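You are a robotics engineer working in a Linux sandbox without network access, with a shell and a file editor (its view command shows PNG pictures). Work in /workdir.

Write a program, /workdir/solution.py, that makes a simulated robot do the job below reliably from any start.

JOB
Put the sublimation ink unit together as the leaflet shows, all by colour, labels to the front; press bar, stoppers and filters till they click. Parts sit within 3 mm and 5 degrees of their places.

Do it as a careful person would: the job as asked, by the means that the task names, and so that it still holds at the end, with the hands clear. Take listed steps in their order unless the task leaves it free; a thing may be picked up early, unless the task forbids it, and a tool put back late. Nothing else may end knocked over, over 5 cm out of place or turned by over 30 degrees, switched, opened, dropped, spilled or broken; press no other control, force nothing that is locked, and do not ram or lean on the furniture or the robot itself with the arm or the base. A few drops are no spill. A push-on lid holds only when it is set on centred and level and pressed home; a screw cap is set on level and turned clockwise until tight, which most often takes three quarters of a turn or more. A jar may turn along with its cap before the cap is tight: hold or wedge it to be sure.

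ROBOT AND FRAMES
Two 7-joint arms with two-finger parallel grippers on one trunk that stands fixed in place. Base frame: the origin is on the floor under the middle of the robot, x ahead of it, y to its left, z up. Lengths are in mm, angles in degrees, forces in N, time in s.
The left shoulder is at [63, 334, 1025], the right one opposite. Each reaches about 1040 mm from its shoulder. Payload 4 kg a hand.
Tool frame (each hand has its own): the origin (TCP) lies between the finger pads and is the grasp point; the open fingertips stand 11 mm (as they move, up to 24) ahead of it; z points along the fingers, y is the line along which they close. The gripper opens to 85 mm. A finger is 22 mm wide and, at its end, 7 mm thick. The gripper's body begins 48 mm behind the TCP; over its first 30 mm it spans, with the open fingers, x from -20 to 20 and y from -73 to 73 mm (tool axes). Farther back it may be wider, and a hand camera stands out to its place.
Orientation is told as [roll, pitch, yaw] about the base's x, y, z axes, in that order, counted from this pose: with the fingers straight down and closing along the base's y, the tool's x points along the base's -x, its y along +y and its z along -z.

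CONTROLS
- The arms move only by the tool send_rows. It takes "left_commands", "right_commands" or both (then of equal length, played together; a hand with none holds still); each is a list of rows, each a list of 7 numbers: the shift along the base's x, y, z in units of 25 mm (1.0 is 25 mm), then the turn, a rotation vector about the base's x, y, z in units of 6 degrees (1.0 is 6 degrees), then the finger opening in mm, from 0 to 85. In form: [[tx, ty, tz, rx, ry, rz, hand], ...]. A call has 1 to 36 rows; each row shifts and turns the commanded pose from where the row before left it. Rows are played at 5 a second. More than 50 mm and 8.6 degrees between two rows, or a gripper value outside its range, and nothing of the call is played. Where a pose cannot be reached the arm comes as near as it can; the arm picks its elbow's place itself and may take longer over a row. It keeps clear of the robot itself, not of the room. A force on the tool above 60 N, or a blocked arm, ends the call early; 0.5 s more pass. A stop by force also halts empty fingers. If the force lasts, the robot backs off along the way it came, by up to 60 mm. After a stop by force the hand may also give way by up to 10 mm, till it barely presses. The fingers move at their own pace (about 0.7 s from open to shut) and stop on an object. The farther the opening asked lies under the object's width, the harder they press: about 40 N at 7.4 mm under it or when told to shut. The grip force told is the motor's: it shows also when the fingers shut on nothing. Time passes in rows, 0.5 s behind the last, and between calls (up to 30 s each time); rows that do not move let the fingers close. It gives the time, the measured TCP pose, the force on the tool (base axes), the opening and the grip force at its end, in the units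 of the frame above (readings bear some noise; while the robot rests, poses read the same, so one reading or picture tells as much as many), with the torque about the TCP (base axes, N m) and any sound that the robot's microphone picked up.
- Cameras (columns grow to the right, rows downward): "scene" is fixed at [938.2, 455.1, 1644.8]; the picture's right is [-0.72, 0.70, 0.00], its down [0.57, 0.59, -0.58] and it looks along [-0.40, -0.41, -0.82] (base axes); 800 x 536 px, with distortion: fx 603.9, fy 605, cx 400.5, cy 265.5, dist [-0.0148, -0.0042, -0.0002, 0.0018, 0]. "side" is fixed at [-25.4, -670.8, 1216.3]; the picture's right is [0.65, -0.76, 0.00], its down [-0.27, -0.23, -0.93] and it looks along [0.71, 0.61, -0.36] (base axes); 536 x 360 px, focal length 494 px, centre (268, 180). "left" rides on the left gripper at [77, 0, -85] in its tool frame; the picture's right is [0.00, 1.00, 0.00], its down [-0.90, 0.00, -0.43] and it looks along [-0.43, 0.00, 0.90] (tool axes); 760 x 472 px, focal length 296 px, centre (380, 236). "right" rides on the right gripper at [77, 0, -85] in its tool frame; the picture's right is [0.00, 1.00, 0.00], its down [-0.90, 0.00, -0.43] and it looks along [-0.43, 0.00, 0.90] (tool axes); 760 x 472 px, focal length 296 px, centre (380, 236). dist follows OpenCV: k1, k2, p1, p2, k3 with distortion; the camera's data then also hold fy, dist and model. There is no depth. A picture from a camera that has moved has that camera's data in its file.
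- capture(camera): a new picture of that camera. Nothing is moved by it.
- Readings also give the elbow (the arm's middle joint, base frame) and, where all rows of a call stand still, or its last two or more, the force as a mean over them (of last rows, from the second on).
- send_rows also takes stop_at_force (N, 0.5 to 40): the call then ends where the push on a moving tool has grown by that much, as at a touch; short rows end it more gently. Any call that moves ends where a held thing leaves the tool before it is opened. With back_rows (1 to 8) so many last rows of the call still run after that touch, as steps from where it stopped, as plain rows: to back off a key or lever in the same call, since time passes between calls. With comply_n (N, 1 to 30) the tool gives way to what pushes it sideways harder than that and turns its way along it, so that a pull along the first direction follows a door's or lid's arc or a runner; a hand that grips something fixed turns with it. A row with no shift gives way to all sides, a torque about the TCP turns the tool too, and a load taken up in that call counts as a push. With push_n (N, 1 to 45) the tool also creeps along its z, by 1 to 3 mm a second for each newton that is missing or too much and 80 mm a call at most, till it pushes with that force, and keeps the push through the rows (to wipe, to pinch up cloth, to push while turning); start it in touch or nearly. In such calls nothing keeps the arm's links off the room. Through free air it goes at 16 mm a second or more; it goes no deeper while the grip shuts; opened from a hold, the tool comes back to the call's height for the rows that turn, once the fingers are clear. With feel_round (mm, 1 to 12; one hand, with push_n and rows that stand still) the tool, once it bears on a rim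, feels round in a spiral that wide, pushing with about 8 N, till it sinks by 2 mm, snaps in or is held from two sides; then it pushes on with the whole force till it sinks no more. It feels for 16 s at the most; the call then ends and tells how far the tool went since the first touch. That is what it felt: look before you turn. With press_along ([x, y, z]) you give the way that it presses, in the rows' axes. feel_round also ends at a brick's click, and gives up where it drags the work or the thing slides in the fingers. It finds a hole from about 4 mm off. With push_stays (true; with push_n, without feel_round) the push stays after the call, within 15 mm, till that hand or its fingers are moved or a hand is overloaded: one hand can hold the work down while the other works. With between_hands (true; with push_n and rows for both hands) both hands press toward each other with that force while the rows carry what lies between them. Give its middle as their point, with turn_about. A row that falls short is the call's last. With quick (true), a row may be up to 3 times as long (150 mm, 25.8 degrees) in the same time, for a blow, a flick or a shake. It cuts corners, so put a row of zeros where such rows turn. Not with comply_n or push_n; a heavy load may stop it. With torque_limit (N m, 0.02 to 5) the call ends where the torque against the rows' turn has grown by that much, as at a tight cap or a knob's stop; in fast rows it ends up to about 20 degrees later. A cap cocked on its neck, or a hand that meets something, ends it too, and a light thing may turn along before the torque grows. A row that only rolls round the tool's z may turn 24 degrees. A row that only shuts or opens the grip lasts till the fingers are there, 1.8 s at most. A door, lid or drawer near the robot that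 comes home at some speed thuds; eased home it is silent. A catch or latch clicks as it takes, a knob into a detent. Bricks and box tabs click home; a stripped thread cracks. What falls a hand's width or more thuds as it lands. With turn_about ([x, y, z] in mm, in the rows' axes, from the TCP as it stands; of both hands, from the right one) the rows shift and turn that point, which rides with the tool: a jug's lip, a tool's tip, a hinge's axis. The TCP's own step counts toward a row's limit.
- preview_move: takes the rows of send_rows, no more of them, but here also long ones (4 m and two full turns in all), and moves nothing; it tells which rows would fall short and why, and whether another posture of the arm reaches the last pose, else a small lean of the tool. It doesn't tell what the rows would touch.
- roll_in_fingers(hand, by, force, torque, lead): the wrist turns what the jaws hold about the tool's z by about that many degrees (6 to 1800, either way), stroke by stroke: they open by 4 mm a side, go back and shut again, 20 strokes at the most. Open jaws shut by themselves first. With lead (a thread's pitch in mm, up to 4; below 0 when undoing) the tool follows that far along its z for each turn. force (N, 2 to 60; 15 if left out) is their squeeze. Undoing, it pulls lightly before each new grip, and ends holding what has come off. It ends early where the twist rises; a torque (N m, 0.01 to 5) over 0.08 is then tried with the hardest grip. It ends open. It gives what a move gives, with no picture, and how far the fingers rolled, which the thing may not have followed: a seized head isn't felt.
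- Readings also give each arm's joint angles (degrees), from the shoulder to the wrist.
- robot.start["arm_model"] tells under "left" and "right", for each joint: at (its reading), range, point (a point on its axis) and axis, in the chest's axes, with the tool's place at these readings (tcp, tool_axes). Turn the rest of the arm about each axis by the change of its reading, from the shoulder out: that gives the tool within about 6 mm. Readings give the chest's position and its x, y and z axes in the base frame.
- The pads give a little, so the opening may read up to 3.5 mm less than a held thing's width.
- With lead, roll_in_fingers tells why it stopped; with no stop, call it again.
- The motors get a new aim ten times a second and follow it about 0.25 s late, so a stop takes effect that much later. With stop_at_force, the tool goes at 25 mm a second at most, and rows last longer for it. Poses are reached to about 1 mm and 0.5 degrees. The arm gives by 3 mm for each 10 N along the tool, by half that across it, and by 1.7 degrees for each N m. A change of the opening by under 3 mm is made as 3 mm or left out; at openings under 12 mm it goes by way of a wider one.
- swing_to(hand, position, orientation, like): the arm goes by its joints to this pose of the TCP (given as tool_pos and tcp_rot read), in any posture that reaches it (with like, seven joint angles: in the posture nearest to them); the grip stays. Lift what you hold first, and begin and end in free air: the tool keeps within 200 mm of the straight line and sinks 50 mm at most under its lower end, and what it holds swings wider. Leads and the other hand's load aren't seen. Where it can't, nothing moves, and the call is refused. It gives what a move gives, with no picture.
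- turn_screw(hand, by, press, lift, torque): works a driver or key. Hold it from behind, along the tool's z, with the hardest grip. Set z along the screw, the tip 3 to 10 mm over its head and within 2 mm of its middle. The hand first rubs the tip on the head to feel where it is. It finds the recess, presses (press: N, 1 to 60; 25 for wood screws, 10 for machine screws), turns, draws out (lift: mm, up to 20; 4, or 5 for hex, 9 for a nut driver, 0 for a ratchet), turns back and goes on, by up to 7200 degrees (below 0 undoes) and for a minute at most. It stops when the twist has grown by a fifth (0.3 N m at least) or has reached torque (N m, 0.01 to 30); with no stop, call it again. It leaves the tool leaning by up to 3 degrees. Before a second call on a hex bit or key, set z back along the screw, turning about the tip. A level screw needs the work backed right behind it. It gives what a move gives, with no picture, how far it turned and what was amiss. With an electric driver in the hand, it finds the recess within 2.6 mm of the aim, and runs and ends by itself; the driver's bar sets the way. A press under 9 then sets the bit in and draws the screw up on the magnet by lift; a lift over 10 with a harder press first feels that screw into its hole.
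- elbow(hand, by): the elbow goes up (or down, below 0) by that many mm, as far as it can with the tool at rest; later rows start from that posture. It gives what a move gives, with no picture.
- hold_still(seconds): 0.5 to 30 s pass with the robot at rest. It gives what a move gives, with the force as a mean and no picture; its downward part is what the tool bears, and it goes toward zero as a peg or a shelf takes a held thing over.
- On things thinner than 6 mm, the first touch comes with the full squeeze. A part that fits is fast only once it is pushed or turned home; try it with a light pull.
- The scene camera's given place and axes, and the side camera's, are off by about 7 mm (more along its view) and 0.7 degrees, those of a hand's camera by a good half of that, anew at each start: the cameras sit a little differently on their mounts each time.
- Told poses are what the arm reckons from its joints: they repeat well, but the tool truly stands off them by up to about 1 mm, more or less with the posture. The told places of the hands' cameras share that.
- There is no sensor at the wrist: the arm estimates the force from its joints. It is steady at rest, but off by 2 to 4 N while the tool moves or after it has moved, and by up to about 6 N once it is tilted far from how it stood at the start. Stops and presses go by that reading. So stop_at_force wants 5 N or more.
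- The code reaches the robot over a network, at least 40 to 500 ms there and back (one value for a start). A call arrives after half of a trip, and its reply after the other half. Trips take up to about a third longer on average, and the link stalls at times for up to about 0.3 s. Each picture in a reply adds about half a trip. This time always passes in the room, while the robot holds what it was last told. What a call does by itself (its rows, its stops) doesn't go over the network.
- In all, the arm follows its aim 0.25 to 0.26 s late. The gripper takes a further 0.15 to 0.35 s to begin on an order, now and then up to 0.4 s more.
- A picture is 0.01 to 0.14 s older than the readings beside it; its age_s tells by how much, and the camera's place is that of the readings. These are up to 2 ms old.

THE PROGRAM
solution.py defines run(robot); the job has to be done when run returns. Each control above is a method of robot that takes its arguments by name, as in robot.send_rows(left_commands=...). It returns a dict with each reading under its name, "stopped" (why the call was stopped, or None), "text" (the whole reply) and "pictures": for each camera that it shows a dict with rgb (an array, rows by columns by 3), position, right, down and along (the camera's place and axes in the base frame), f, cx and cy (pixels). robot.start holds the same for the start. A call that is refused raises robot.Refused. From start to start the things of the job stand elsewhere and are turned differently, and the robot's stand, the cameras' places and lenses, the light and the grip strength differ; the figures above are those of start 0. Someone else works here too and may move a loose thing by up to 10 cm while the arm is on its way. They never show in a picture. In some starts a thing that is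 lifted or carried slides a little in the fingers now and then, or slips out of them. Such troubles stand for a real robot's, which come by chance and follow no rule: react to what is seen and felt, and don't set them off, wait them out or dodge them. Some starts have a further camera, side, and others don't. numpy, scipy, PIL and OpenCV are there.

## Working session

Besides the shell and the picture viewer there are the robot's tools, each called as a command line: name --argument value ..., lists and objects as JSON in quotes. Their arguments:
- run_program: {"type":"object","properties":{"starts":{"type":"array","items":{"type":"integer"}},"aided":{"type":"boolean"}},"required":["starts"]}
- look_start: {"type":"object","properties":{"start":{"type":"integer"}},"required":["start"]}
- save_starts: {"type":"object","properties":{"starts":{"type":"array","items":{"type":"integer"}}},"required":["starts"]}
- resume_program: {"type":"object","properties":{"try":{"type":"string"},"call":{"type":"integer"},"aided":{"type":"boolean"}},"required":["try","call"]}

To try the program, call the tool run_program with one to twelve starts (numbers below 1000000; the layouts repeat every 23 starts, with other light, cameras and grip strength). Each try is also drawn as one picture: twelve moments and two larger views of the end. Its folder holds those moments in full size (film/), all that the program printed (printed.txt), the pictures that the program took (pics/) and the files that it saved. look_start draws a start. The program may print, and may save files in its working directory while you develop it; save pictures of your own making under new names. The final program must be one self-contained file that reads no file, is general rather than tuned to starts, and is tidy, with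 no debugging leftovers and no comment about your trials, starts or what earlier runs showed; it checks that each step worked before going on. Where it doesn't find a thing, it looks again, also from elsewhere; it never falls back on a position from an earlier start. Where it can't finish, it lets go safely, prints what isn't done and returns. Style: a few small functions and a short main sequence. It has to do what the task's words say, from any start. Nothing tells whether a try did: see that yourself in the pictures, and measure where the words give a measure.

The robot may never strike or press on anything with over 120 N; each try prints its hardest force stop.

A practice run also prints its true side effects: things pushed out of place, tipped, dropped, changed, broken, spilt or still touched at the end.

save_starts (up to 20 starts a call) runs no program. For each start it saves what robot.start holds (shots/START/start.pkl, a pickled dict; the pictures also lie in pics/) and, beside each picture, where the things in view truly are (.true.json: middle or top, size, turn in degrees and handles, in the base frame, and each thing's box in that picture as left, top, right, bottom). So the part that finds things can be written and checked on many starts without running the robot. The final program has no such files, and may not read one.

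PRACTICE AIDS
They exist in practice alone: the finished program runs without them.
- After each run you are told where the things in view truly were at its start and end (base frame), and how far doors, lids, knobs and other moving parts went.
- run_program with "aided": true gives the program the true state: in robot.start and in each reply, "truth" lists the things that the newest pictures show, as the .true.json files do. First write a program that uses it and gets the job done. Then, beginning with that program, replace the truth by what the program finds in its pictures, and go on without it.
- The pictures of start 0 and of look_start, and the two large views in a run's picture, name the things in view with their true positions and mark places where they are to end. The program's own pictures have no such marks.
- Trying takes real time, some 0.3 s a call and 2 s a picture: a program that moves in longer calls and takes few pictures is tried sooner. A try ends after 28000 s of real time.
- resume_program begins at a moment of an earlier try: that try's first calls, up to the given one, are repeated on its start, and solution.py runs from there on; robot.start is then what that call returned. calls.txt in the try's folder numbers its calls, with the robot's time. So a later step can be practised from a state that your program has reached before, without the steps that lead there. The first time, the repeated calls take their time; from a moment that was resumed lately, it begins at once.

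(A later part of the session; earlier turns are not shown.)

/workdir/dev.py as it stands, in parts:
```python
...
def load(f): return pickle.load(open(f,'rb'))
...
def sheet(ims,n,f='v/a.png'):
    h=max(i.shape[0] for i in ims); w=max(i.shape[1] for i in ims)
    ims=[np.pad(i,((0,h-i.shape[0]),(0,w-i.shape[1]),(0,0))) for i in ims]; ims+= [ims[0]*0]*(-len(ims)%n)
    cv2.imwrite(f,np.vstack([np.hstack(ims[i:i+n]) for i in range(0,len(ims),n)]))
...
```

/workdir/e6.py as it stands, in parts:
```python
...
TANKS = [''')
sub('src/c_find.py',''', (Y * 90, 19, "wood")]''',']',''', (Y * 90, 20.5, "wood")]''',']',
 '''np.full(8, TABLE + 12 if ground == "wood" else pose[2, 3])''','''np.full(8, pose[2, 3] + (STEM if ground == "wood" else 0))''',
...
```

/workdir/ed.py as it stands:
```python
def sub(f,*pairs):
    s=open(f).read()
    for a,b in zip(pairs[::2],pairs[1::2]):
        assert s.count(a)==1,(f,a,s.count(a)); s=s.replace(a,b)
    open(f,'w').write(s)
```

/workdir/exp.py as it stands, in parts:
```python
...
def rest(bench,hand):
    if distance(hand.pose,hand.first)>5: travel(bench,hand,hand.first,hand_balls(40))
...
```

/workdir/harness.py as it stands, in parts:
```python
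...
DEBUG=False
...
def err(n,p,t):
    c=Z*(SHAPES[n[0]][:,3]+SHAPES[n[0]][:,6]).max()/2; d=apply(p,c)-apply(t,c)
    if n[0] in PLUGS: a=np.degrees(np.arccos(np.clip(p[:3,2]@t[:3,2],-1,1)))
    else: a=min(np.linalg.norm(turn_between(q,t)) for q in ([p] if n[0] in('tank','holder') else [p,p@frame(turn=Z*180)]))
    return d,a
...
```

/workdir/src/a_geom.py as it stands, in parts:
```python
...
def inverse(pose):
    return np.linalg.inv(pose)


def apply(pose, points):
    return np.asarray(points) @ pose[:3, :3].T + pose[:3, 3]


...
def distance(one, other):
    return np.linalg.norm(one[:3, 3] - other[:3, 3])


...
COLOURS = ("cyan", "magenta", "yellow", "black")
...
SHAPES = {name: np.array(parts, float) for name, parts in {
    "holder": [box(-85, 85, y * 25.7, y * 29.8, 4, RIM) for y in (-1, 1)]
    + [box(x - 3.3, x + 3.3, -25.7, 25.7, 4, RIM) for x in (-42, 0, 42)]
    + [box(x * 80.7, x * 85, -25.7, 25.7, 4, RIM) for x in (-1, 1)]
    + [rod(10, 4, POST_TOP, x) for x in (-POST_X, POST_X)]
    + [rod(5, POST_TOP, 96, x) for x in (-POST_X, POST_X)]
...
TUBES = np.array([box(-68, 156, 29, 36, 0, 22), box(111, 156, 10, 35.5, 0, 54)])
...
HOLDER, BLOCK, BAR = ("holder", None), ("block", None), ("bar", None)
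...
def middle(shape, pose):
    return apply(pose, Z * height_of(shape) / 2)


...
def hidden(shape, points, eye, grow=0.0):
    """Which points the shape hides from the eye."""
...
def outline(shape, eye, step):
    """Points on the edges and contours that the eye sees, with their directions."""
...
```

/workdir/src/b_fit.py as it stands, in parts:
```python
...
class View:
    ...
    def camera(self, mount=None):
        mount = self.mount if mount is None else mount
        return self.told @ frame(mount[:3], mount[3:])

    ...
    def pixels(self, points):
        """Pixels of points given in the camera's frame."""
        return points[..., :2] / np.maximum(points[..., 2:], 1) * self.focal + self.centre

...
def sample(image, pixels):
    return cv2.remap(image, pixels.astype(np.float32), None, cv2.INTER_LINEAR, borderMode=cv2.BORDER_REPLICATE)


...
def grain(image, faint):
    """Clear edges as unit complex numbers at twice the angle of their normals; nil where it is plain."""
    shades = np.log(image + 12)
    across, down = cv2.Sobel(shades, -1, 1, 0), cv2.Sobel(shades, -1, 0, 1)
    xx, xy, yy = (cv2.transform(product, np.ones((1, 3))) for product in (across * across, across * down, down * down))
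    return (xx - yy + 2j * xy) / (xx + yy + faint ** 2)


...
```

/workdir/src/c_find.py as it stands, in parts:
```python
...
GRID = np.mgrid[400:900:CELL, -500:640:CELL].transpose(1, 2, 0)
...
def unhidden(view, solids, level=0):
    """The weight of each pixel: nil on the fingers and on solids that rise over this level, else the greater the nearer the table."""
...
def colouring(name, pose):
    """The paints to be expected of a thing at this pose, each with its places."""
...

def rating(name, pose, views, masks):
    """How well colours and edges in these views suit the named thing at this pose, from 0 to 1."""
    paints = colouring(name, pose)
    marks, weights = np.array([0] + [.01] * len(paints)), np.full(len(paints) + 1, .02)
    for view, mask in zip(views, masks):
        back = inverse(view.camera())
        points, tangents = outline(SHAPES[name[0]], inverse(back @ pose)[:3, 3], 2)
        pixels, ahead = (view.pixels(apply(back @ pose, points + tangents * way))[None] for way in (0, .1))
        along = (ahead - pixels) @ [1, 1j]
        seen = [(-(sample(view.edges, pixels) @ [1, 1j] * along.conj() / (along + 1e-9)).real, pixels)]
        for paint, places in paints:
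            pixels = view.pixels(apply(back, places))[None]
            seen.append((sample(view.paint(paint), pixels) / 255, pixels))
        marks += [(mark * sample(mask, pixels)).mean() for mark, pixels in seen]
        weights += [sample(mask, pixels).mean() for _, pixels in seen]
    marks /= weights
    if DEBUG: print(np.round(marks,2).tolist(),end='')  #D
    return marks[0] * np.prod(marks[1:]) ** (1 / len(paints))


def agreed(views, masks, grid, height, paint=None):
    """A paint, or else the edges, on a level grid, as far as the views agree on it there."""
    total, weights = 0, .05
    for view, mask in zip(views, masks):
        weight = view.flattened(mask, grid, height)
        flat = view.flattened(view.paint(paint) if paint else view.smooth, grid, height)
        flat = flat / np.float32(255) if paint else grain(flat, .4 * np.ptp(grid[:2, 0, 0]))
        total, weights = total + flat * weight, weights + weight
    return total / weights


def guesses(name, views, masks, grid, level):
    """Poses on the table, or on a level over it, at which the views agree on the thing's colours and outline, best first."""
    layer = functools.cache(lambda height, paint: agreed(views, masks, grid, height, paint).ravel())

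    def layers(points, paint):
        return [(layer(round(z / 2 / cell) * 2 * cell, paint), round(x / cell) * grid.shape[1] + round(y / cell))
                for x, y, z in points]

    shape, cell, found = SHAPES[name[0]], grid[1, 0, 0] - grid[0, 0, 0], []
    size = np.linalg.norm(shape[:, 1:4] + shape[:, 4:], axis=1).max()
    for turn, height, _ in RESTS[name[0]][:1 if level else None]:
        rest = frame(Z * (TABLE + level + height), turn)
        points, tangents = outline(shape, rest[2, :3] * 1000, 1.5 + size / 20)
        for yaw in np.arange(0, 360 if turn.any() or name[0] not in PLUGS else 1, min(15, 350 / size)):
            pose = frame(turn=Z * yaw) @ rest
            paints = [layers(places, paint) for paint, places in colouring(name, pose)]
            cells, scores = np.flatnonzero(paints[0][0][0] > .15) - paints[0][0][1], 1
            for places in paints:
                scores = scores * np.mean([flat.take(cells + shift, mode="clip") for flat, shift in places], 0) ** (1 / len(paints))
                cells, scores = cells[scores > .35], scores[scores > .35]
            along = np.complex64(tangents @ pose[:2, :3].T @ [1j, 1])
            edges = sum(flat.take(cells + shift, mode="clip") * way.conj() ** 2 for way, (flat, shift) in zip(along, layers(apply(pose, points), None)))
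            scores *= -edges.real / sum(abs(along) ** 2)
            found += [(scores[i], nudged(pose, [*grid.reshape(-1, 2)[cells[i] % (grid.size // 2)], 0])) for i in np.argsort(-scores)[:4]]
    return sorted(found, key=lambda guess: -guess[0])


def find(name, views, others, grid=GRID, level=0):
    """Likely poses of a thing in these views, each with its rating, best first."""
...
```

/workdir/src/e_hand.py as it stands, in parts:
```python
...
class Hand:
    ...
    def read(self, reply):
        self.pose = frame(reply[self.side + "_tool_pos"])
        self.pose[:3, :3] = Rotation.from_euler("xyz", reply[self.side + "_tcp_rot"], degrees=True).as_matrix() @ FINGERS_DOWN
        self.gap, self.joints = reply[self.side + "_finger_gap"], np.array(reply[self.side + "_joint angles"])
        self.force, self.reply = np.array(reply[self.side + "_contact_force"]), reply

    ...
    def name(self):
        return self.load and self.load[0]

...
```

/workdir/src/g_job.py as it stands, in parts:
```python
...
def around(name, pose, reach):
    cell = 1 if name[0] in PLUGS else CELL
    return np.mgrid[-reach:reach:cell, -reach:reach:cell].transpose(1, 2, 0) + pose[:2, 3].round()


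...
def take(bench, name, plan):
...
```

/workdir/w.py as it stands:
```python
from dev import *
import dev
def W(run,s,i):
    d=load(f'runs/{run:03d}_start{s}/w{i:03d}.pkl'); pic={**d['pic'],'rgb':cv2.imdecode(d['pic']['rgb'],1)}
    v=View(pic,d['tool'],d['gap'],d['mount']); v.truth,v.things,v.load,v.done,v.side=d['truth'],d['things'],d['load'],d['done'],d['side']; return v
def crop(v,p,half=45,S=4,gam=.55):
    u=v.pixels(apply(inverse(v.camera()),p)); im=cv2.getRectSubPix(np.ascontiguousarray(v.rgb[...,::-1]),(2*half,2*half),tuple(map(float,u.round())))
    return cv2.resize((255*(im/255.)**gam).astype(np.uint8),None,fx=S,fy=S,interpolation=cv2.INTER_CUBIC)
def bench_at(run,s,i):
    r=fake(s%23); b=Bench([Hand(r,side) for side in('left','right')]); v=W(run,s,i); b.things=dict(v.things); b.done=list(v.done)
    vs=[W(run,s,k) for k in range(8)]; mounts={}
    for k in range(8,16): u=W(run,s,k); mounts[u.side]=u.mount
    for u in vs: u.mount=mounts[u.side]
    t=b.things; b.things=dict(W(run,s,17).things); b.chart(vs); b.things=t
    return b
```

```bash
cd /workdir && export OMP_NUM_THREADS=1 OPENBLAS_NUM_THREADS=1 && cat > k22.py <<'E'
from w import *
n=('stopper','black'); S=SHAPES['stopper']
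D=load('v/black0.pkl')+load('v/black1.pkl')
def streaks(shape,eye,step,angles=(-45,-22,0,22,45)):
    pts=[];own=[]
    for k,(_,x,y,z,r,_,h) in enumerate(shape):
        a=np.arctan2(eye[1]-y,eye[0]-x)+np.radians(angles)
        for zz in np.linspace(z-h+1.5,z+h-1.5,max(2,int(2*h/step))):
            pts+=[[x+r*np.cos(b),y+r*np.sin(b),zz] for b in a]; own+=[k]*len(a)
    pts=np.array(pts); keep=~hidden(shape,pts,eye,-.05)
    return pts[keep],np.array(own)[keep]
GR=[(0,.5),(0,.25),(.8,.25),(.8,.12)]
R=[]
for run,s,ids,t,others,C in D:
    vs=[W(run,s,i) for i in ids]
    if len(vs)>3:
        mounts={u.side:u.mount for u in vs[8:]}
        for u in vs: u.mount=mounts[u.side]
    masks=[unhidden(v,others) for v in vs]
    G=[[grain(cv2.GaussianBlur(v.smooth,(0,0),b) if b else v.smooth,f) for b,f in GR] for v in vs]
    G=[[np.dstack([g.real,g.imag]) for g in gs] for gs in G]
    rows=[]
    for p in C:
        F=collections.defaultdict(lambda:np.array([0,1e-3]))
        def add(k,val,w): 
            if val.size: F[k]=F[k]+[(val*w).sum(),w.sum()]
        for v,m,gs in zip(vs,masks,G):
            P=inverse(v.camera())@p; eye=inverse(P)[:3,3]
            def ori(pts,tan,g):
                px,ah=(v.pixels(apply(P,pts+tan*w))[None] for w in (0,.1)); al=(ah-px)@[1,1j]
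                return -(sample(g,px)@[1,1j]*al.conj()/(al+1e-9)).real[0],sample(m,px)[0]
            pts,tan=outline(S,eye,1.2); sp,own=streaks(S,eye,1.5)
            ax=abs(tan[:,2])>.9
            groups={'hside':ax&(pts[:,2]>7),'sside':ax&(pts[:,2]<7),'top':~ax&(pts[:,2]>19),'should':~ax&(abs(pts[:,2]-7)<.1),'tip':~ax&(pts[:,2]<1)}
            for j,g in enumerate(gs):
                e,w=ori(pts,tan,g)
                add(f'all{j}',e,w)
                for k,sel in groups.items(): add(f'{k}{j}',e[sel],w[sel])
                if len(sp):
                    e,w=ori(sp,np.tile(Z,(len(sp),1)),g); add(f'ss{j}',e[own==0],w[own==0]); add(f'hs{j}',e[own==1],w[own==1])
                # plain places: beyond top, beside stem
                ray=np.r_[eye[:2],0]; side=np.cross(Z,ray); side/=np.linalg.norm(side)
                for k,q in {'beyond':np.array([Z*z+side*a for z in(24,26) for a in(-2,0,2)]),'beside':np.array([Z*z+side*a for z in(-1,2) for a in(-8,8)]),'stem':np.array([Z*z+side*a for z in(1.5,3.5) for a in(-3,-1,1,3)])}.items():
                    q=q[~hidden(S,q,eye,1)] if k!='stem' else q[~hidden(S[1:],q,eye,0)]
                    if len(q):
                        px=v.pixels(apply(P,q))[None]; add(f'{k}{j}',np.hypot(*sample(g,px)[0].T),sample(m,px)[0])
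            for k,(paint,places) in zip(('glossy','bare'),colouring(n,p)):
                px=v.pixels(apply(inverse(v.camera()),places))[None]; add(k,sample(v.paint(paint),px)[0]/255,sample(m,px)[0])
        d,a=err(n,p,t); d=np.linalg.norm(d)
        rows.append(dict({k:a_/b for k,(a_,b) in F.items()},d=d,a=a,up=p[2,2]>.9,old=rating(n,p,vs,masks)))
    R.append(((run,s,ids),rows))
pickle.dump(R,open('v/blackF.pkl','wb'))
E
time python3 k22.py; cat > k23.py <<'E'
import pickle,numpy as np
R=pickle.load(open('v/blackF.pkl','rb'))
def cls(r): return 'up' if r['up'] else 'true' if r['d']<3 and r['a']<8 else 'near' if r['d']<4 and r['a']<35 else 'far' if r['d']>12 else 'flip' if r['a']>160 else 'turn'
if __name__=='__main__':
  for close in (1,0):
    print('close' if close else 'survey')
    rows=[r for k,rs in R if (len(k[2])==3)==close for r in rs]
    for key in sorted(rows[0]):
        if key in('d','a','up'): continue
        print('%-9s'%key,' '.join('%s %5.2f±%.2f'%(c,np.mean(x),np.std(x)) for c in('true','flip','turn','far') for x in [[r.get(key,0) for r in rows if cls(r)==c]]))
    break
E
python3 k23.py
```

```text
close
all0      true  0.35±0.06 flip  0.23±0.07 turn  0.15±0.05 far  0.13±0.09
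all1      true  0.37±0.06 flip  0.25±0.07 turn  0.17±0.05 far  0.15±0.10
all2      true  0.36±0.06 flip  0.24±0.06 turn  0.18±0.05 far  0.15±0.11
all3      true  0.37±0.06 flip  0.25±0.06 turn  0.19±0.05 far  0.17±0.12
bare      true  0.77±0.15 flip  0.77±0.15 turn  0.80±0.16 far  0.65±0.20
beside0   true  0.34±0.06 flip  0.27±0.11 turn  0.32±0.11 far  0.33±0.17
beside1   true  0.53±0.07 flip  0.46±0.11 turn  0.50±0.11 far  0.48±0.18
beside2   true  0.54±0.08 flip  0.45±0.12 turn  0.50±0.12 far  0.49±0.21
beside3   true  0.72±0.07 flip  0.66±0.10 turn  0.68±0.10 far  0.64±0.19
beyond0   true  0.38±0.20 flip  0.64±0.17 turn  0.37±0.14 far  0.29±0.22
beyond1   true  0.56±0.19 flip  0.71±0.13 turn  0.57±0.14 far  0.44±0.24
beyond2   true  0.57±0.20 flip  0.74±0.13 turn  0.57±0.15 far  0.44±0.24
beyond3   true  0.73±0.14 flip  0.80±0.09 turn  0.74±0.12 far  0.59±0.25
glossy    true  0.76±0.11 flip  0.78±0.08 turn  0.78±0.11 far  0.61±0.22
hs0       true  0.40±0.07 flip  0.38±0.09 turn -0.18±0.16 far -0.01±0.25
hs1       true  0.48±0.07 flip  0.45±0.09 turn -0.22±0.18 far -0.03±0.29
hs2       true  0.45±0.06 flip  0.43±0.08 turn -0.20±0.17 far -0.03±0.29
hs3       true  0.49±0.05 flip  0.47±0.08 turn -0.22±0.18 far -0.05±0.32
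hside0    true  0.53±0.10 flip  0.49±0.12 turn  0.06±0.13 far  0.17±0.18
hside1    true  0.58±0.11 flip  0.54±0.12 turn  0.06±0.15 far  0.21±0.22
hside2    true  0.54±0.11 flip  0.52±0.11 turn  0.08±0.15 far  0.21±0.23
hside3    true  0.57±0.11 flip  0.55±0.11 turn  0.08±0.16 far  0.23±0.27
old       true  0.26±0.05 flip  0.18±0.05 turn  0.12±0.04 far  0.08±0.05
should0   true  0.35±0.11 flip  0.22±0.18 turn  0.21±0.13 far  0.07±0.18
should1   true  0.36±0.11 flip  0.23±0.20 turn  0.24±0.14 far  0.08±0.22
should2   true  0.33±0.10 flip  0.23±0.20 turn  0.23±0.14 far  0.09±0.24
should3   true  0.34±0.10 flip  0.25±0.21 turn  0.25±0.14 far  0.10±0.27
ss0       true  0.38±0.09 flip -0.16±0.19 turn -0.20±0.16 far -0.16±0.20
ss1       true  0.40±0.09 flip -0.20±0.22 turn -0.26±0.19 far -0.20±0.25
ss2       true  0.36±0.08 flip -0.25±0.24 turn -0.26±0.18 far -0.22±0.25
ss3       true  0.38±0.09 flip -0.29±0.26 turn -0.30±0.20 far -0.25±0.29
sside0    true  0.39±0.13 flip -0.10±0.20 turn -0.15±0.16 far -0.07±0.25
sside1    true  0.41±0.14 flip -0.12±0.23 turn -0.19±0.19 far -0.10±0.31
sside2    true  0.40±0.16 flip -0.13±0.24 turn -0.19±0.19 far -0.12±0.31
sside3    true  0.41±0.17 flip -0.15±0.27 turn -0.23±0.22 far -0.15±0.36
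stem0     true  0.69±0.10 flip  0.41±0.20 turn  0.50±0.16 far  0.44±0.26
stem1     true  0.76±0.07 flip  0.58±0.18 turn  0.66±0.13 far  0.58±0.26
stem2     true  0.78±0.07 flip  0.59±0.19 turn  0.66±0.13 far  0.59±0.26
stem3     true  0.82±0.05 flip  0.73±0.14 turn  0.79±0.09 far  0.70±0.25
tip0      true  0.22±0.14 flip  0.08±0.12 turn  0.15±0.09 far  0.16±0.23
tip1      true  0.23±0.14 flip  0.10±0.14 turn  0.20±0.11 far  0.19±0.25
tip2      true  0.24±0.16 flip  0.12±0.15 turn  0.21±0.11 far  0.19±0.26
tip3      true  0.24±0.17 flip  0.15±0.17 turn  0.25±0.12 far  0.20±0.27
top0      true  0.31±0.12 flip  0.24±0.12 turn  0.23±0.11 far  0.20±0.20
top1      true  0.33±0.13 flip  0.25±0.12 turn  0.27±0.12 far  0.23±0.22
top2      true  0.33±0.13 flip  0.23±0.11 turn  0.27±0.11 far  0.24±0.22
top3      true  0.35±0.13 flip  0.24±0.11 turn  0.30±0.12 far  0.26±0.23
real	0m36.462s
user	0m34.641s
sys	0m1.787s
```

```bash
cd /workdir && cat > k24.py <<'E'
from k23 import *
def ev(f,name):
    for close in (1,0):
        T=[];Wr=[];M=[]
        for k,rs in R:
            if (len(k[2])==3)!=close: continue
            t=max([f(r) for r in rs if cls(r)=='true'],default=np.nan); w=max(f(r) for r in rs if cls(r) in('flip','turn','far'))
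            T.append(t);Wr.append(w)
        T,Wr=np.array(T),np.array(Wr)
        print('%-22s'%name,'close' if close else 'surv ','true min %.2f mean %.2f | wrong max %.2f mean %.2f | ratio min %.2f'%(np.nanmin(T),np.nanmean(T),Wr.max(),Wr.mean(),np.nanmin(T/Wr)))
g=lambda r,k:r.get(k,0)
P=lambda r:np.sqrt(r['glossy']*r['bare'])
ev(lambda r:r['old'],'old')
for a,b,c in ((1,1,1),(2,1,1),(2,1,2),(3,1,2),(1,0,1),(4,1,2)):
    ev(lambda r:(a*g(r,'all0')+b*g(r,'hs0')+c*g(r,'ss0'))/(a+b+c)*P(r),f'{a} {b} {c}')
ev(lambda r:(2*g(r,'all1')+g(r,'hs1')+g(r,'ss1'))/4*P(r),'faint .25')
ev(lambda r:(2*g(r,'all0')+g(r,'hs0')+g(r,'ss0'))/4,'no paint')
E
python3 k24.py
```

```text
old                    close true min 0.18 mean 0.27 | wrong max 0.28 mean 0.21 | ratio min 0.91
old                    surv  true min 0.13 mean 0.21 | wrong max 0.25 mean 0.18 | ratio min 0.73
1 1 1                  close true min 0.23 mean 0.29 | wrong max 0.21 mean 0.14 | ratio min 1.27
1 1 1                  surv  true min 0.20 mean 0.27 | wrong max 0.19 mean 0.14 | ratio min 1.12
2 1 1                  close true min 0.22 mean 0.29 | wrong max 0.20 mean 0.15 | ratio min 1.18
2 1 1                  surv  true min 0.18 mean 0.25 | wrong max 0.17 mean 0.13 | ratio min 1.05
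2 1 2                  close true min 0.23 mean 0.29 | wrong max 0.22 mean 0.12 | ratio min 1.26
2 1 2                  surv  true min 0.19 mean 0.25 | wrong max 0.22 mean 0.12 | ratio min 1.12
3 1 2                  close true min 0.22 mean 0.28 | wrong max 0.21 mean 0.13 | ratio min 1.30
3 1 2                  surv  true min 0.18 mean 0.25 | wrong max 0.19 mean 0.11 | ratio min 1.13
1 0 1                  close true min 0.20 mean 0.28 | wrong max 0.24 mean 0.11 | ratio min 1.05
1 0 1                  surv  true min 0.17 mean 0.23 | wrong max 0.29 mean 0.10 | ratio min 0.78
4 1 2                  close true min 0.22 mean 0.28 | wrong max 0.20 mean 0.13 | ratio min 1.24
4 1 2                  surv  true min 0.17 mean 0.24 | wrong max 0.17 mean 0.11 | ratio min 1.09
faint .25              close true min 0.24 mean 0.31 | wrong max 0.24 mean 0.16 | ratio min 1.15
faint .25              surv  true min 0.21 mean 0.28 | wrong max 0.20 mean 0.15 | ratio min 1.01
no paint               close true min 0.29 mean 0.37 | wrong max 0.28 mean 0.20 | ratio min 1.26
no paint               surv  true min 0.22 mean 0.33 | wrong max 0.20 mean 0.17 | ratio min 1.14
```

```bash
cd /workdir && export OMP_NUM_THREADS=1 OPENBLAS_NUM_THREADS=1 && python3 - <<'E'
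from ed import sub
sub('src/c_find.py','''def rating(name, pose, views, masks):''','''def traces(kind, pose, eye, step):
    """The outline that an eye in the thing's frame sees, and on a lying stopper the streaks of light along its axis."""
    points, tangents = outline(SHAPES[kind], eye, step)
    if kind == "stopper" and pose[2, 2] < .5:
        angles = np.arctan2(eye[1], eye[0]) + np.radians([-44, -22, 0, 22, 44])
        streaks = np.array([[radius * np.cos(angle), radius * np.sin(angle), centre + half * share]
                            for (*_, centre, radius, _, half), count in zip(SHAPES[kind], (7, 4))
                            for angle in angles for share in np.linspace(-.6, .6, count)])
        streaks = streaks[~hidden(SHAPES[kind], streaks, eye, -.05)]
        points, tangents = np.r_[points, streaks], np.r_[tangents, 0 * streaks + Z]
    return points, tangents


def rating(name, pose, views, masks):''',
'''points, tangents = outline(SHAPES[name[0]], inverse(back @ pose)[:3, 3], 2)''','''points, tangents = traces(name[0], pose, inverse(back @ pose)[:3, 3], 2)''',
'''points, tangents = outline(shape, rest[2, :3] * 1000, 1.5 + size / 20)''','''points, tangents = traces(name[0], rest, rest[2, :3] * 1000, 1.5 + size / 20)''')
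E
cat > k25.py <<'E'
from w import *
SETS=[(19,s,ids) for s in (92,94,96,97,98,100,101,103,107,113) for ids in (range(16,19),range(19,22),range(16))]
SETS+=[(18,70,range(72,75)),(18,70,range(101,104)),(17,47,range(68,71))]
part=int(sys.argv[1])
for run,s,ids in SETS[part::2]:
  vs=[W(run,s,i) for i in ids]; last=W(run,s,max(ids[-1],16))
  if len(vs)>3:
        mounts={u.side:u.mount for u in vs[8:]}
        for u in vs: u.mount=mounts[u.side]
  for n in [('stopper',c) for c in (COLOURS[::-1] if len(vs)>3 else ['black'])]:
    t=last.truth[n]
    others=[(SHAPES[k[0]],p) for k,p in last.things.items() if k!=n and (k[0]!='stopper' or n[1]=='black')]+[(TUBES,last.things[HOLDER])]
    f=find(n,vs,others,GRID if len(vs)>3 else around(n,t,130))
    print(run,s,ids[0],n[1][:3],'up' if t[2,2]>.9 else '',' '.join('%.2f(%.0f/%.0f)'%(r,np.linalg.norm(err(n,p,t)[0]),err(n,p,t)[1]) for r,p in f[:3]),flush=True)
E
(python3 k25.py 0 > v/o0.txt &  python3 k25.py 1 > v/o1.txt; wait); cat v/o0.txt v/o1.txt | sort -k4,4 -k3,3n -k2,2n
```

```text
19 92 0 bla  0.22(129/131) 0.19(370/39) 0.14(147/137)
19 94 0 bla  0.24(77/169) 0.22(75/1) 0.21(206/95)
19 96 0 bla  0.19(656/68) 0.18(664/113) 0.17(660/124)
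19 97 0 bla  0.18(295/152) 0.17(602/109) 0.17(604/108)
19 98 0 bla  0.27(254/109) 0.22(90/159) 0.22(102/168)
19 100 0 bla  0.19(403/15) 0.18(353/173) 0.18(408/168)
19 101 0 bla  0.19(276/73) 0.15(354/79) 0.14(347/108)
19 103 0 bla  0.25(367/70) 0.20(354/110) 0.19(438/93)
19 107 0 bla  0.15(257/28) 0.15(365/73) 0.14(233/19)
19 113 0 bla  0.29(94/34) 0.25(97/163) 0.20(181/63)
19 92 16 bla  0.23(130/133) 0.21(123/134) 0.18(112/135)
19 94 16 bla  0.17(130/87) 0.16(131/77) 0.16(132/103)
19 96 16 bla  0.10(131/21) 0.09(150/130) 0.09(137/130)
19 97 16 bla  0.19(4/173) 0.18(5/4) 0.16(42/72)
19 98 16 bla  0.34(1/1) 0.19(3/175) 0.17(5/168)
19 100 16 bla  0.24(85/67) 0.22(4/7) 0.22(94/64)
19 101 16 bla  0.17(58/175) 0.16(103/30) 0.13(61/29)
19 103 16 bla  0.13(162/67) 0.12(155/89) 0.12(151/91)
19 107 16 bla  0.25(1/2) 0.16(105/114) 0.12(108/177)
19 113 16 bla  0.30(2/1) 0.24(105/151) 0.21(91/29)
19 92 19 bla  0.21(109/132) 0.20(126/43) 0.20(117/46)
19 94 19 bla  0.16(132/77) 0.15(170/91) 0.15(132/90)
19 96 19 bla  0.12(138/132) 0.09(149/132) 0.09(131/26)
19 97 19 bla  0.29(1/1) 0.20(4/175) 0.18(84/30)
19 98 19 bla  0.32(1/1) 0.31(114/11) 0.17(111/168)
19 100 19 bla  0.31(0/1) 0.22(44/99) 0.18(2/167)
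19 101 19 bla  0.13(59/21) 0.12(58/178) 0.11(65/34)
19 103 19 bla  0.11(152/87) 0.11(161/62) 0.10(156/94)
19 107 19 bla  0.19(1/10) 0.15(94/4) 0.11(85/6)
19 113 19 bla  0.29(2/0) 0.24(108/152) 0.21(82/32)
17 47 68 bla  0.30(145/46) 0.22(6/6) 0.21(7/168)
18 70 72 bla  0.36(1/0) 0.15(132/52) 0.14(5/167)
18 70 101 bla  0.35(1/1) 0.15(4/167) 0.14(133/69)
19 92 0 cya  0.39(0/0) 0.22(3/179) 0.09(338/117)
19 94 0 cya  0.21(5/165) 0.17(4/5) 0.17(2/145)
19 96 0 cya up 0.09(269/90) 0.09(374/90) 0.06(376/90)
19 97 0 cya  0.38(1/1) 0.19(3/177) 0.15(4/173)
19 98 0 cya up 0.68(1/0)
19 100 0 cya  0.44(1/1) 0.27(4/177) 0.19(4/171)
19 101 0 cya  0.41(1/1) 0.21(1/177) 0.13(7/24)
19 103 0 cya  0.47(1/0) 0.18(4/176) 0.18(3/179)
19 107 0 cya up 0.54(0/0)
19 113 0 cya up 0.70(2/0)
19 92 0 mag  0.47(1/0) 0.26(5/179) 0.24(3/20)
19 94 0 mag  0.36(1/0) 0.21(9/90) 0.16(4/173)
19 96 0 mag  0.50(2/0) 0.24(4/177) 0.23(5/179)
19 97 0 mag  0.30(1/1) 0.17(2/162) 0.15(4/178)
19 98 0 mag  0.43(1/2) 0.24(0/178)
19 100 0 mag  0.41(0/1) 0.17(3/179) 0.15(5/179)
19 101 0 mag  0.30(1/3) 0.13(4/173) 0.10(8/23)
19 103 0 mag  0.41(0/1) 0.20(3/179) 0.15(1/155)
19 107 0 mag  0.39(1/2) 0.24(4/179)
19 113 0 mag  0.37(2/6) 0.37(2/3) 0.17(4/166)
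19 92 0 yel  0.38(1/0) 0.14(4/179)
19 94 0 yel  0.35(0/0) 0.16(6/165) 0.14(3/180)
19 96 0 yel  0.36(1/1) 0.15(4/180) 0.14(4/178)
19 97 0 yel  0.43(1/0) 0.22(4/179) 0.22(0/174)
19 98 0 yel  0.45(0/1) 0.21(3/178)
19 100 0 yel  0.38(0/1) 0.37(0/3) 0.18(1/180)
19 101 0 yel  0.28(0/1) 0.13(10/90) 0.11(3/22)
19 103 0 yel  0.21(4/4) 0.18(2/168) 0.07(10/30)
19 107 0 yel  0.45(1/1) 0.20(3/179) 0.19(4/179)
19 113 0 yel  0.42(3/2) 0.17(4/175) 0.13(6/178)
```

```bash
cd /workdir && export OMP_NUM_THREADS=1 OPENBLAS_NUM_THREADS=1 && cp v/black0.pkl v/blackA0.pkl && cp v/black1.pkl v/blackA1.pkl && (python3 k21.py 0 > v/o0.txt &  python3 k21.py 1 > v/o1.txt; wait) && python3 - <<'E'
import pickle
for p in (0,1):
    A=pickle.load(open(f'v/blackA{p}.pkl','rb')); B=pickle.load(open(f'v/black{p}.pkl','rb'))
    pickle.dump([(*a[:5],a[5]+b[5][:-4]) for a,b in zip(A,B)],open(f'v/black{p}.pkl','wb'))
E
sed -i "s/groups={'hside'/groups={'cross':~ax,'hside'/" k22.py && python3 k22.py && cat > k24.py <<'E'
from k23 import *
def ev(f,name):
    s='%-16s'%name
    for close in (1,0):
        T=[];Wr=[];M=[]
        for k,rs in R:
            if (len(k[2])==3)!=close: continue
            t=max([f(r) for r in rs if cls(r)=='true'],default=np.nan); w=max(f(r) for r in rs if cls(r) in('flip','turn','far'))
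            T.append(t);Wr.append(w)
        T,Wr=np.array(T),np.array(Wr)
        s+=(' close' if close else ' || surv ')+' true min %.2f mean %.2f | wrong max %.2f mean %.2f | ratio min %.2f'%(np.nanmin(T),np.nanmean(T),Wr.max(),Wr.mean(),np.nanmin(T/Wr))
    print(s)
g=lambda r,k:r.get(k,0)
c=lambda x:max(x,0.01)
P=lambda r:np.sqrt(r['glossy']*r['bare'])
if __name__=='__main__':
  ev(lambda r:g(r,'all0')*P(r),'old')
  ev(lambda r:(3*g(r,'all0')+g(r,'hs0')+2*g(r,'ss0'))/6*P(r),'3 1 2')
  ev(lambda r:(g(r,'cross0')+(g(r,'hside0')+g(r,'sside0')+g(r,'hs0')+g(r,'ss0'))/4)/2*P(r),'balanced')
  ev(lambda r:np.sqrt(c(g(r,'cross0'))*c(g(r,'hside0')+g(r,'sside0')+g(r,'hs0')+g(r,'ss0'))/4)*P(r),'geo2')
  ev(lambda r:np.cbrt(c(g(r,'cross0'))*c(g(r,'hside0')+g(r,'hs0'))*c(g(r,'sside0')+g(r,'ss0'))/4)*P(r),'geo3')
  ev(lambda r:np.sqrt(c(g(r,'all0'))*c(g(r,'ss0')))*P(r),'all*ss')
  ev(lambda r:np.sqrt(c(g(r,'all0'))*c(g(r,'ss0')+g(r,'hs0'))/2)*P(r),'all*(ss+hs)')
  ev(lambda r:g(r,'all0')*np.cbrt(c(g(r,'ss0')*2)*P(r)**2),'ss as paint')
  ev(lambda r:g(r,'all0')*np.cbrt(c(min(1,g(r,'ss0')*2+.3))*P(r)**2),'ss as paint2')
  ev(lambda r:g(r,'all0')*np.clip(g(r,'ss0')*2+.5,0,1)*P(r),'ss gate')
  ev(lambda r:g(r,'all0')*np.clip(g(r,'ss0')*1.5+.5,0,2)*P(r),'ss gate2')
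  ev(lambda r:g(r,'all0')*np.clip(g(r,'ss0')*1.5+.5,0,2),'ss gate2 nopaint')
  ev(lambda r:g(r,'all0')*np.clip(g(r,'ss0')*1.5+g(r,'hs0')*.5+.3,0,1.2)*P(r),'ss gate3')
E
python3 k24.py
```

```text
old              close true min 0.18 mean 0.27 | wrong max 0.28 mean 0.21 | ratio min 0.93 || surv  true min 0.13 mean 0.21 | wrong max 0.24 mean 0.18 | ratio min 0.74
3 1 2            close true min 0.22 mean 0.28 | wrong max 0.39 mean 0.23 | ratio min 0.73 || surv  true min 0.18 mean 0.25 | wrong max 0.39 mean 0.27 | ratio min 0.49
balanced         close true min 0.20 mean 0.28 | wrong max 0.27 mean 0.17 | ratio min 1.17 || surv  true min 0.16 mean 0.24 | wrong max 0.24 mean 0.16 | ratio min 0.79
geo2             close true min 0.19 mean 0.27 | wrong max 0.27 mean 0.15 | ratio min 1.16 || surv  true min 0.13 mean 0.22 | wrong max 0.15 mean 0.12 | ratio min 0.84
geo3             close true min 0.21 mean 0.29 | wrong max 0.28 mean 0.14 | ratio min 1.36 || surv  true min 0.16 mean 0.25 | wrong max 0.16 mean 0.14 | ratio min 0.99
all*ss           close true min 0.20 mean 0.28 | wrong max 0.31 mean 0.15 | ratio min 1.01 || surv  true min 0.16 mean 0.23 | wrong max 0.25 mean 0.14 | ratio min 0.78
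all*(ss+hs)      close true min 0.22 mean 0.28 | wrong max 0.29 mean 0.16 | ratio min 1.17 || surv  true min 0.17 mean 0.25 | wrong max 0.26 mean 0.15 | ratio min 0.83
ss as paint      close true min 0.17 mean 0.27 | wrong max 0.24 mean 0.10 | ratio min 1.35 || surv  true min 0.11 mean 0.20 | wrong max 0.15 mean 0.07 | ratio min 1.14
ss as paint2     close true min 0.20 mean 0.29 | wrong max 0.23 mean 0.13 | ratio min 1.20 || surv  true min 0.13 mean 0.22 | wrong max 0.15 mean 0.09 | ratio min 0.99
ss gate          close true min 0.18 mean 0.27 | wrong max 0.21 mean 0.11 | ratio min 1.28 || surv  true min 0.13 mean 0.21 | wrong max 0.14 mean 0.07 | ratio min 1.16
ss gate2         close true min 0.17 mean 0.29 | wrong max 0.29 mean 0.11 | ratio min 1.22 || surv  true min 0.11 mean 0.21 | wrong max 0.17 mean 0.08 | ratio min 1.09
ss gate2 nopaint close true min 0.24 mean 0.38 | wrong max 0.36 mean 0.15 | ratio min 1.14 || surv  true min 0.14 mean 0.27 | wrong max 0.20 mean 0.10 | ratio min 1.20
ss gate3         close true min 0.18 mean 0.28 | wrong max 0.26 mean 0.10 | ratio min 1.44 || surv  true min 0.11 mean 0.21 | wrong max 0.17 mean 0.07 | ratio min 1.12
```

```bash
cd /workdir && export OMP_NUM_THREADS=1 OPENBLAS_NUM_THREADS=1 && cat > k26.py <<'E'
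from k24 import *
f=lambda r:g(r,'all0')*np.clip(g(r,'ss0')*2+.5,0,1)*P(r)
for k,rs in R:
    t=max([f(r) for r in rs if cls(r)=='true'],default=np.nan); w=max((r for r in rs if cls(r) in('flip','turn','far')),key=f)
    if f(w)>.125 or t<.17: print(k[1],k[2][0],'true %.2f wrong %.2f d %.0f a %.0f'%(t,f(w),w['d'],w['a']), 'all %.2f ss %.2f hs %.2f'%(w['all0'],g(w,'ss0'),g(w,'hs0')))
E
python3 k26.py
python3 - <<'E'
from ed import sub
import re
s=open('/workdir/src/c_find.py').read()
a=s.index('def traces('); b=s.index('def agreed(')
s=s[:a]+'''def traces(kind, pose, eye, step):
    """Lines (points, directions) that an eye in the thing's frame sees: the outline, and on a lying
    stopper the streaks of light along its stem, which tell its two ends apart."""
    lines = [outline(SHAPES[kind], eye, step)]
    if kind == "stopper" and pose[2, 2] < .5:
        angles = np.arctan2(eye[1], eye[0]) + np.radians([-44, -22, 0, 22, 44])
        streaks = np.array([[3.8 * np.cos(angle), 3.8 * np.sin(angle), z] for angle in angles for z in (2, 3.2, 4.4, 5.5)])
        lines.append((streaks, 0 * streaks + Z))
    return lines


def traced(outline_mark, streak_mark=1):
    return outline_mark * np.clip(.5 + 2 * streak_mark, 0, 1)


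def rating(name, pose, views, masks):
    """How well colours and edges in these views suit the named thing at this pose, from 0 to 1."""
    paints, marks, weights = colouring(name, pose), 0, .02
    for view, mask in zip(views, masks):
        back, seen = inverse(view.camera()), []
        for paint, places in paints:
            pixels = view.pixels(apply(back, places))[None]
            seen.append((sample(view.paint(paint), pixels) / 255, pixels))
        for points, tangents in traces(name[0], pose, inverse(back @ pose)[:3, 3], 2):
            pixels, ahead = (view.pixels(apply(back @ pose, points + tangents * way))[None] for way in (0, .1))
            along = (ahead - pixels) @ [1, 1j]
            seen.append((-(sample(view.edges, pixels) @ [1, 1j] * along.conj() / (along + 1e-9)).real, pixels))
        marks += np.array([(mark * sample(mask, pixels)).mean() for mark, pixels in seen])
        weights += np.array([sample(mask, pixels).mean() for _, pixels in seen])
    colours, lines = np.split(marks / weights, [len(paints)])
    if DEBUG: print(np.round(marks/weights,2).tolist(),end='')  #D
    return traced(*lines) * np.prod(colours + .01 / weights[:len(paints)]) ** (1 / len(paints))


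'''+s[b:]
open('/workdir/src/c_find.py','w').write(s)
sub('/workdir/src/c_find.py','''        points, tangents = traces(name[0], rest, rest[2, :3] * 1000, 1.5 + size / 20)
''','''        lines = traces(name[0], rest, rest[2, :3] * 1000, 1.5 + size / 20)
''','''            along = np.complex64(tangents @ pose[:2, :3].T @ [1j, 1])
            edges = sum(flat.take(cells + shift, mode="clip") * way.conj() ** 2 for way, (flat, shift) in zip(along, layers(apply(pose, points), None)))
            scores *= -edges.real / sum(abs(along) ** 2)
''','''            scores *= traced(*(following(cells, apply(pose, points), tangents @ pose[:2, :3].T) for points, tangents in lines))
''','''    shape, cell, found = SHAPES''','''    def following(cells, points, tangents):
        along = np.complex64(tangents @ [1j, 1])
        edges = sum(flat.take(cells + shift, mode="clip") * way.conj() ** 2 for way, (flat, shift) in zip(along, layers(points, None)))
        return -edges.real / sum(abs(along) ** 2)

    shape, cell, found = SHAPES''')
E
(python3 k25.py 0 > v/o0.txt &  python3 k25.py 1 > v/o1.txt; wait); cat v/o0.txt v/o1.txt | sort -k4,4 -k3,3n -k2,2n
```

```text
92 16 true 0.19 wrong 0.15 d 7 a 178 all 0.24 ss 0.12 hs 0.30
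92 0 true 0.13 wrong 0.11 d 7 a 179 all 0.18 ss 0.11 hs 0.33
98 16 true 0.37 wrong 0.15 d 2 a 168 all 0.18 ss 0.39 hs 0.17
101 0 true 0.17 wrong 0.02 d 4 a 90 all 0.13 ss -0.11 hs -0.47
70 72 true 0.32 wrong 0.13 d 5 a 31 all 0.15 ss 0.28 hs 0.04
47 68 true 0.36 wrong 0.21 d 145 a 46 all 0.27 ss 0.56 hs 0.45
92 19 true 0.25 wrong 0.14 d 7 a 179 all 0.31 ss 0.01 hs 0.32
94 16 true 0.29 wrong 0.16 d 4 a 12 all 0.18 ss 0.27 hs 0.19
97 16 true 0.23 wrong 0.13 d 5 a 4 all 0.16 ss 0.36 hs 0.26
98 19 true 0.32 wrong 0.15 d 2 a 167 all 0.19 ss 0.24 hs 0.20
100 16 true 0.26 wrong 0.15 d 4 a 7 all 0.17 ss 0.27 hs 0.43
103 0 true 0.18 wrong 0.14 d 367 a 70 all 0.16 ss 0.47 hs 0.57
19 92 0 bla  0.06(0/24) 0.02(403/90)
19 94 0 bla  0.24(1/1) 0.23(239/99) 0.10(334/90)
19 96 0 bla  0.12(457/90) 0.09(346/90) 0.08(3/20)
19 97 0 bla  0.19(1/4) 0.11(499/90) 0.11(416/90)
19 98 0 bla  0.23(1/1) 0.12(280/90) 0.07(294/90)
19 100 0 bla  0.29(1/2) 0.17(244/90) 0.09(330/90)
19 101 0 bla  0.18(581/90) 0.17(1/2) 0.16(571/90)
19 103 0 bla  0.12(247/90) 0.08(141/90)
19 107 0 bla  0.13(204/90) 0.08(193/90) 0.05(139/90)
19 113 0 bla  0.25(2/1) 0.23(2/2) 0.09(471/90)
19 92 16 bla  0.20(0/1) 0.16(7/177) 0.11(166/87)
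19 94 16 bla  0.27(1/2) 0.12(128/90) 0.09(123/90)
19 96 16 bla  0.26(2/0) 0.12(2/167) 0.10(5/38)
19 97 16 bla  0.21(1/1) 0.14(2/173) 0.09(75/90)
19 98 16 bla  0.37(1/1)
19 100 16 bla  0.26(0/3) 0.11(4/173)
19 101 16 bla  0.23(98/90) 0.21(1/2) 0.06(4/30)
19 103 16 bla  0.20(1/1) 0.12(23/90) 0.05(124/90)
19 107 16 bla  0.24(1/2) 0.08(101/90) 0.07(2/160)
19 113 16 bla  0.33(2/0) 0.02(135/90)
19 92 19 bla  0.25(0/2) 0.09(157/90) 0.06(100/90)
19 94 19 bla  0.28(1/0) 0.12(105/92) 0.08(127/90)
19 96 19 bla  0.29(2/1) 0.04(102/90) 0.03(138/90)
19 97 19 bla  0.23(1/2) 0.11(3/178) 0.09(75/90)
19 98 19 bla  0.30(1/1)
19 100 19 bla  0.28(0/1)
19 101 19 bla  0.17(1/1) 0.09(98/90) 0.06(4/23)
19 103 19 bla  0.21(1/0) 0.10(20/90) 0.03(125/90)
19 107 19 bla  0.26(1/3) 0.09(91/90)
19 113 19 bla  0.33(2/0) 0.02(133/90)
17 47 68 bla  0.34(1/1) 0.13(4/22) 0.11(90/90)
18 70 72 bla  0.33(1/0) 0.12(5/32) 0.11(2/165)
18 70 101 bla  0.30(0/6) 0.09(113/90) 0.09(42/90)
19 92 0 cya  0.39(0/0)
19 94 0 cya  0.19(0/1) 0.16(5/25) 0.15(2/155)
19 96 0 cya up 0.05(64/90) 0.04(65/90) 0.01(67/0)
19 97 0 cya  0.39(1/0)
19 98 0 cya up 0.68(1/0)
19 100 0 cya  0.49(1/0) 0.20(2/155) 0.12(2/177)
19 101 0 cya  0.47(1/1)
19 103 0 cya  0.50(1/0)
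19 107 0 cya up 0.54(0/0)
19 113 0 cya up 0.70(2/0)
19 92 0 mag  0.44(1/0) 0.17(1/153)
19 94 0 mag  0.34(1/0) 0.21(9/90)
19 96 0 mag  0.49(2/0) 0.15(3/159)
19 97 0 mag  0.28(1/1) 0.11(3/175) 0.08(3/153)
19 98 0 mag  0.44(1/2) 0.08(0/149)
19 100 0 mag  0.41(0/1)
19 101 0 mag  0.32(1/2) 0.07(1/178)
19 103 0 mag  0.42(0/0) 0.14(2/154)
19 107 0 mag  0.41(1/0)
19 113 0 mag  0.40(2/1) 0.15(9/90)
19 92 0 yel  0.36(1/1)
19 94 0 yel  0.37(0/0)
19 96 0 yel  0.35(1/1)
19 97 0 yel  0.47(1/0)
19 98 0 yel  0.48(0/1)
19 100 0 yel  0.36(0/1) 0.10(4/176) 0.09(2/152)
19 101 0 yel  0.31(0/1) 0.13(10/90) 0.04(3/25)
19 103 0 yel  0.43(0/1) 0.13(3/163) 0.08(2/141)
19 107 0 yel  0.45(1/0) 0.15(1/163)
19 113 0 yel  0.42(3/2)
```

```bash
cd /workdir && export OMP_NUM_THREADS=1 OPENBLAS_NUM_THREADS=1 && cat > k27.py <<'E'
from w import *
import dev
n=('stopper','black'); ims=[]
for run,s,ids in [(19,101,range(16,19)),(19,94,range(16)),(19,101,range(16)),(19,100,range(16)),(19,96,range(16)),(19,103,range(16)),(19,107,range(16)),(19,92,range(16))]:
    vs=[W(run,s,i) for i in ids]; last=W(run,s,max(ids[-1],16)); t=last.truth[n]
    if len(vs)>3:
        mounts={u.side:u.mount for u in vs[8:]}
        for u in vs: u.mount=mounts[u.side]
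    others=[(SHAPES[k[0]],p) for k,p in last.things.items() if k!=n]+[(TUBES,last.things[HOLDER])]
    grid=GRID if len(vs)>3 else around(n,t,130)
    masks=[unhidden(v,others) for v in vs]
    rk=guesses(n,vs,masks,grid,0); best=[(i,sc) for i,(sc,p) in enumerate(rk) if np.linalg.norm(err(n,p,t)[0])<4 and err(n,p,t)[1]<20][:1]
    f=find(n,vs,others,grid); w=[p for r,p in f if np.linalg.norm(err(n,p,t)[0])>10][0]
    dev.DEBUG=True; print(s,'top guess %.2f'%rk[0][0],'true guess',best,'truth rating',end=' '); print('%.2f'%rating(n,t,vs,masks),'wrong',end=' '); print('%.2f'%rating(n,w,vs,masks),apply(inverse(last.truth[BLOCK]),w[:3,3])); dev.DEBUG=False
    for p in (w,t):
        for v in sorted(vs,key=lambda v:distance(v.told,p))[:3]: ims.append(crop(v,middle(SHAPES['stopper'],p),30,3,.5))
sheet(ims,6)
E
python3 k27.py; grep -h "black stopper" runs/01[678]_*/log.txt | grep -E "spot|inspect" | cut -c1-110 | head -30
```

```text
101 top guess 0.19 true guess [(0, np.float32(0.19208317))] truth rating [0.55, 0.76, 0.17, 0.19]0.10 wrong [0.43, 0.83, 0.39]0.23 [ 62.7 -17.8   5. ]
94 top guess 0.20 true guess [(0, np.float32(0.19912918))] truth rating [0.76, 0.92, 0.25, 0.36]0.21 wrong [0.63, 0.79, 0.32, 0.25]0.23 [-249.8   61.     7. ]
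101 top guess 0.17 true guess [(4, np.float32(0.13112812))] truth rating [0.54, 0.75, 0.15, 0.21]0.09 wrong [0.96, 0.83, 0.2]0.18 [-498.   215.5    5. ]
100 top guess 0.23 true guess [(0, np.float32(0.22789568))] truth rating [0.91, 0.75, 0.32, 0.25]0.26 wrong [0.74, 0.43, 0.29]0.17 [-191.1  -67.4    5. ]
96 top guess 0.17 true guess [(12, np.float32(0.07875854))] truth rating [0.9, 0.62, 0.15, 0.34]0.11 wrong [0.79, 0.53, 0.18]0.12 [-368.3 -191.9    5. ]
103 top guess 0.18 true guess [(20, np.float32(0.068059996))] truth rating [0.82, 0.42, 0.33, 0.39]0.19 wrong [0.76, 0.77, 0.15]0.12 [-139.5 -134.5    5. ]
107 top guess 0.14 true guess [(23, np.float32(0.064282194))] truth rating [0.71, 0.58, 0.22, 0.48]0.14 wrong [0.79, 0.43, 0.22]0.13 [-20.7 -50.9   5. ]
92 top guess 0.20 true guess [(6, np.float32(0.12474635))] truth rating [0.71, 0.91, 0.17, 0.28]0.14 wrong [0.68, 0.64, 0.04]0.02 [-262.6 -138.7    5. ]
  w15 spot black stopper | 0.12 err [-306.1   34.7    7.9] 90.0 | 0.12 (324 90) | 0.12 (4 121)
  w15 spot black stopper | 0.27 err [ 0.3 -0.8  0. ] 0.5 | 0.19 (619 90) | 0.14 (7 179)
  w62 spot black stopper | 0.29 err [0.3 0.2 0. ] 1.3 | 0.10 (618 90) | 0.09 (2 41)
  w92 spot black stopper | 0.16 err [-0.4  0.2  0. ] 4.1 | 0.08 (236 90) | 0.06 (5 40)
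  w105 inspect black stopper | 0.26 err [ 0.5 -0.1  0. ] 0.9 | 0.16 (5 83) | 0.15 (7 180)
  w109 inspect black stopper | 0.17 err [1.6 0.1 0. ] 82.4 | 0.14 (128 90) | 0.11 (5 5)
  w112 inspect black stopper | 0.15 err [2.3 7.3 0. ] 97.0 | 0.15 (129 90) | 0.14 (5 98)
  w115 inspect black stopper | 0.17 err [-0.   0.5  0. ] 74.1 | 0.15 (2 96) | 0.08 (205 90)
  w131 spot black stopper | 0.19 err [-2.   6.3  0. ] 89.8 | 0.09 (314 90) | 0.09 (330 90)
  w134 inspect black stopper | 0.15 err [-126.3  -41.7    7.9] 90.0 | 0.14 (6 5) | 0.14 (129 90)
  w136 inspect black stopper | 0.15 err [-140.2  190.7    7.9] 90.0 | 0.04 (311 90) | 0.03 (328 90)
  w138 inspect black stopper | 0.08 err [-72.8 348.2   0. ] 96.1 | 0.07 (334 90) | 0.06 (349 76)
  w141 inspect black stopper | 0.15 err [1.5 3.6 0. ] 174.7 | 0.14 (3 91) | 0.14 (133 90)
  w144 inspect black stopper | 0.12 err [-71.  338.9   7.9] 90.0 | 0.05 (349 74)
  w160 spot black stopper | 0.25 err [-0.6 -0.5 -0. ] 93.5 | 0.20 (7 91) | 0.18 (6 1)
  w163 inspect black stopper | 0.17 err [-4.1  3.   0. ] 0.5 | 0.13 (131 90) | 0.13 (7 90)
  w166 inspect black stopper | 0.13 err [-259.5   52.8    7.9] 90.0 | 0.12 (262 52) | 0.09 (259 5)
  w169 inspect black stopper | 0.18 err [-117.8  -55.2    7.9] 90.0 | 0.15 (2 113) | 0.13 (5 172)
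  w172 inspect black stopper | 0.19 err [-336.1   95.1    7.9] 90.0 | 0.16 (342 90)
  w188 spot black stopper | 0.18 err [-1.6  6.6  0. ] 99.1 | 0.12 (2 92) | 0.12 (327 90)
  w191 inspect black stopper | 0.16 err [-4.  4.  0.] 7.3 | 0.11 (124 90) | 0.11 (134 90)
  w193 inspect black stopper | 0.18 err [-135.3  202.4    7.9] 90.0 | 0.15 (333 90) | 0.04 (346 90)
  w196 inspect black stopper | 0.14 err [-185.9  221.5    7.9] 90.0 | 0.12 (197 90) | 0.09 (256 90)
  w15 spot black stopper | 0.21 err [ 0.3 -0.3  0. ] 0.3 | 0.11 (333 90) | 0.09 (2 29)
  w83 spot black stopper | 0.22 err [-0.1 -1.1  0. ] 1.1 | 0.15 (7 178) | 0.15 (5 83)
  w98 spot black stopper | 0.29 err [-0.1 -1.2  0. ] 1.8 | 0.23 (7 178) | 0.14 (6 98)
  w108 inspect black stopper | 0.23 err [-0.2 -0.9  0. ] 1.3 | 0.20 (7 179) | 0.15 (6 81)
  w112 inspect black stopper | 0.20 err [ 2.8 -5.9  0. ] 3.6 | 0.20 (0 94) | 0.14 (5 178)
  w115 inspect black stopper | 0.24 err [0.5 0.3 0. ] 92.4 | 0.17 (5 179) | 0.15 (6 16)
  w15 spot black stopper | 0.19 err [-0.3  0.6  0. ] 0.7 | 0.12 (415 90) | 0.11 (336 90)
```

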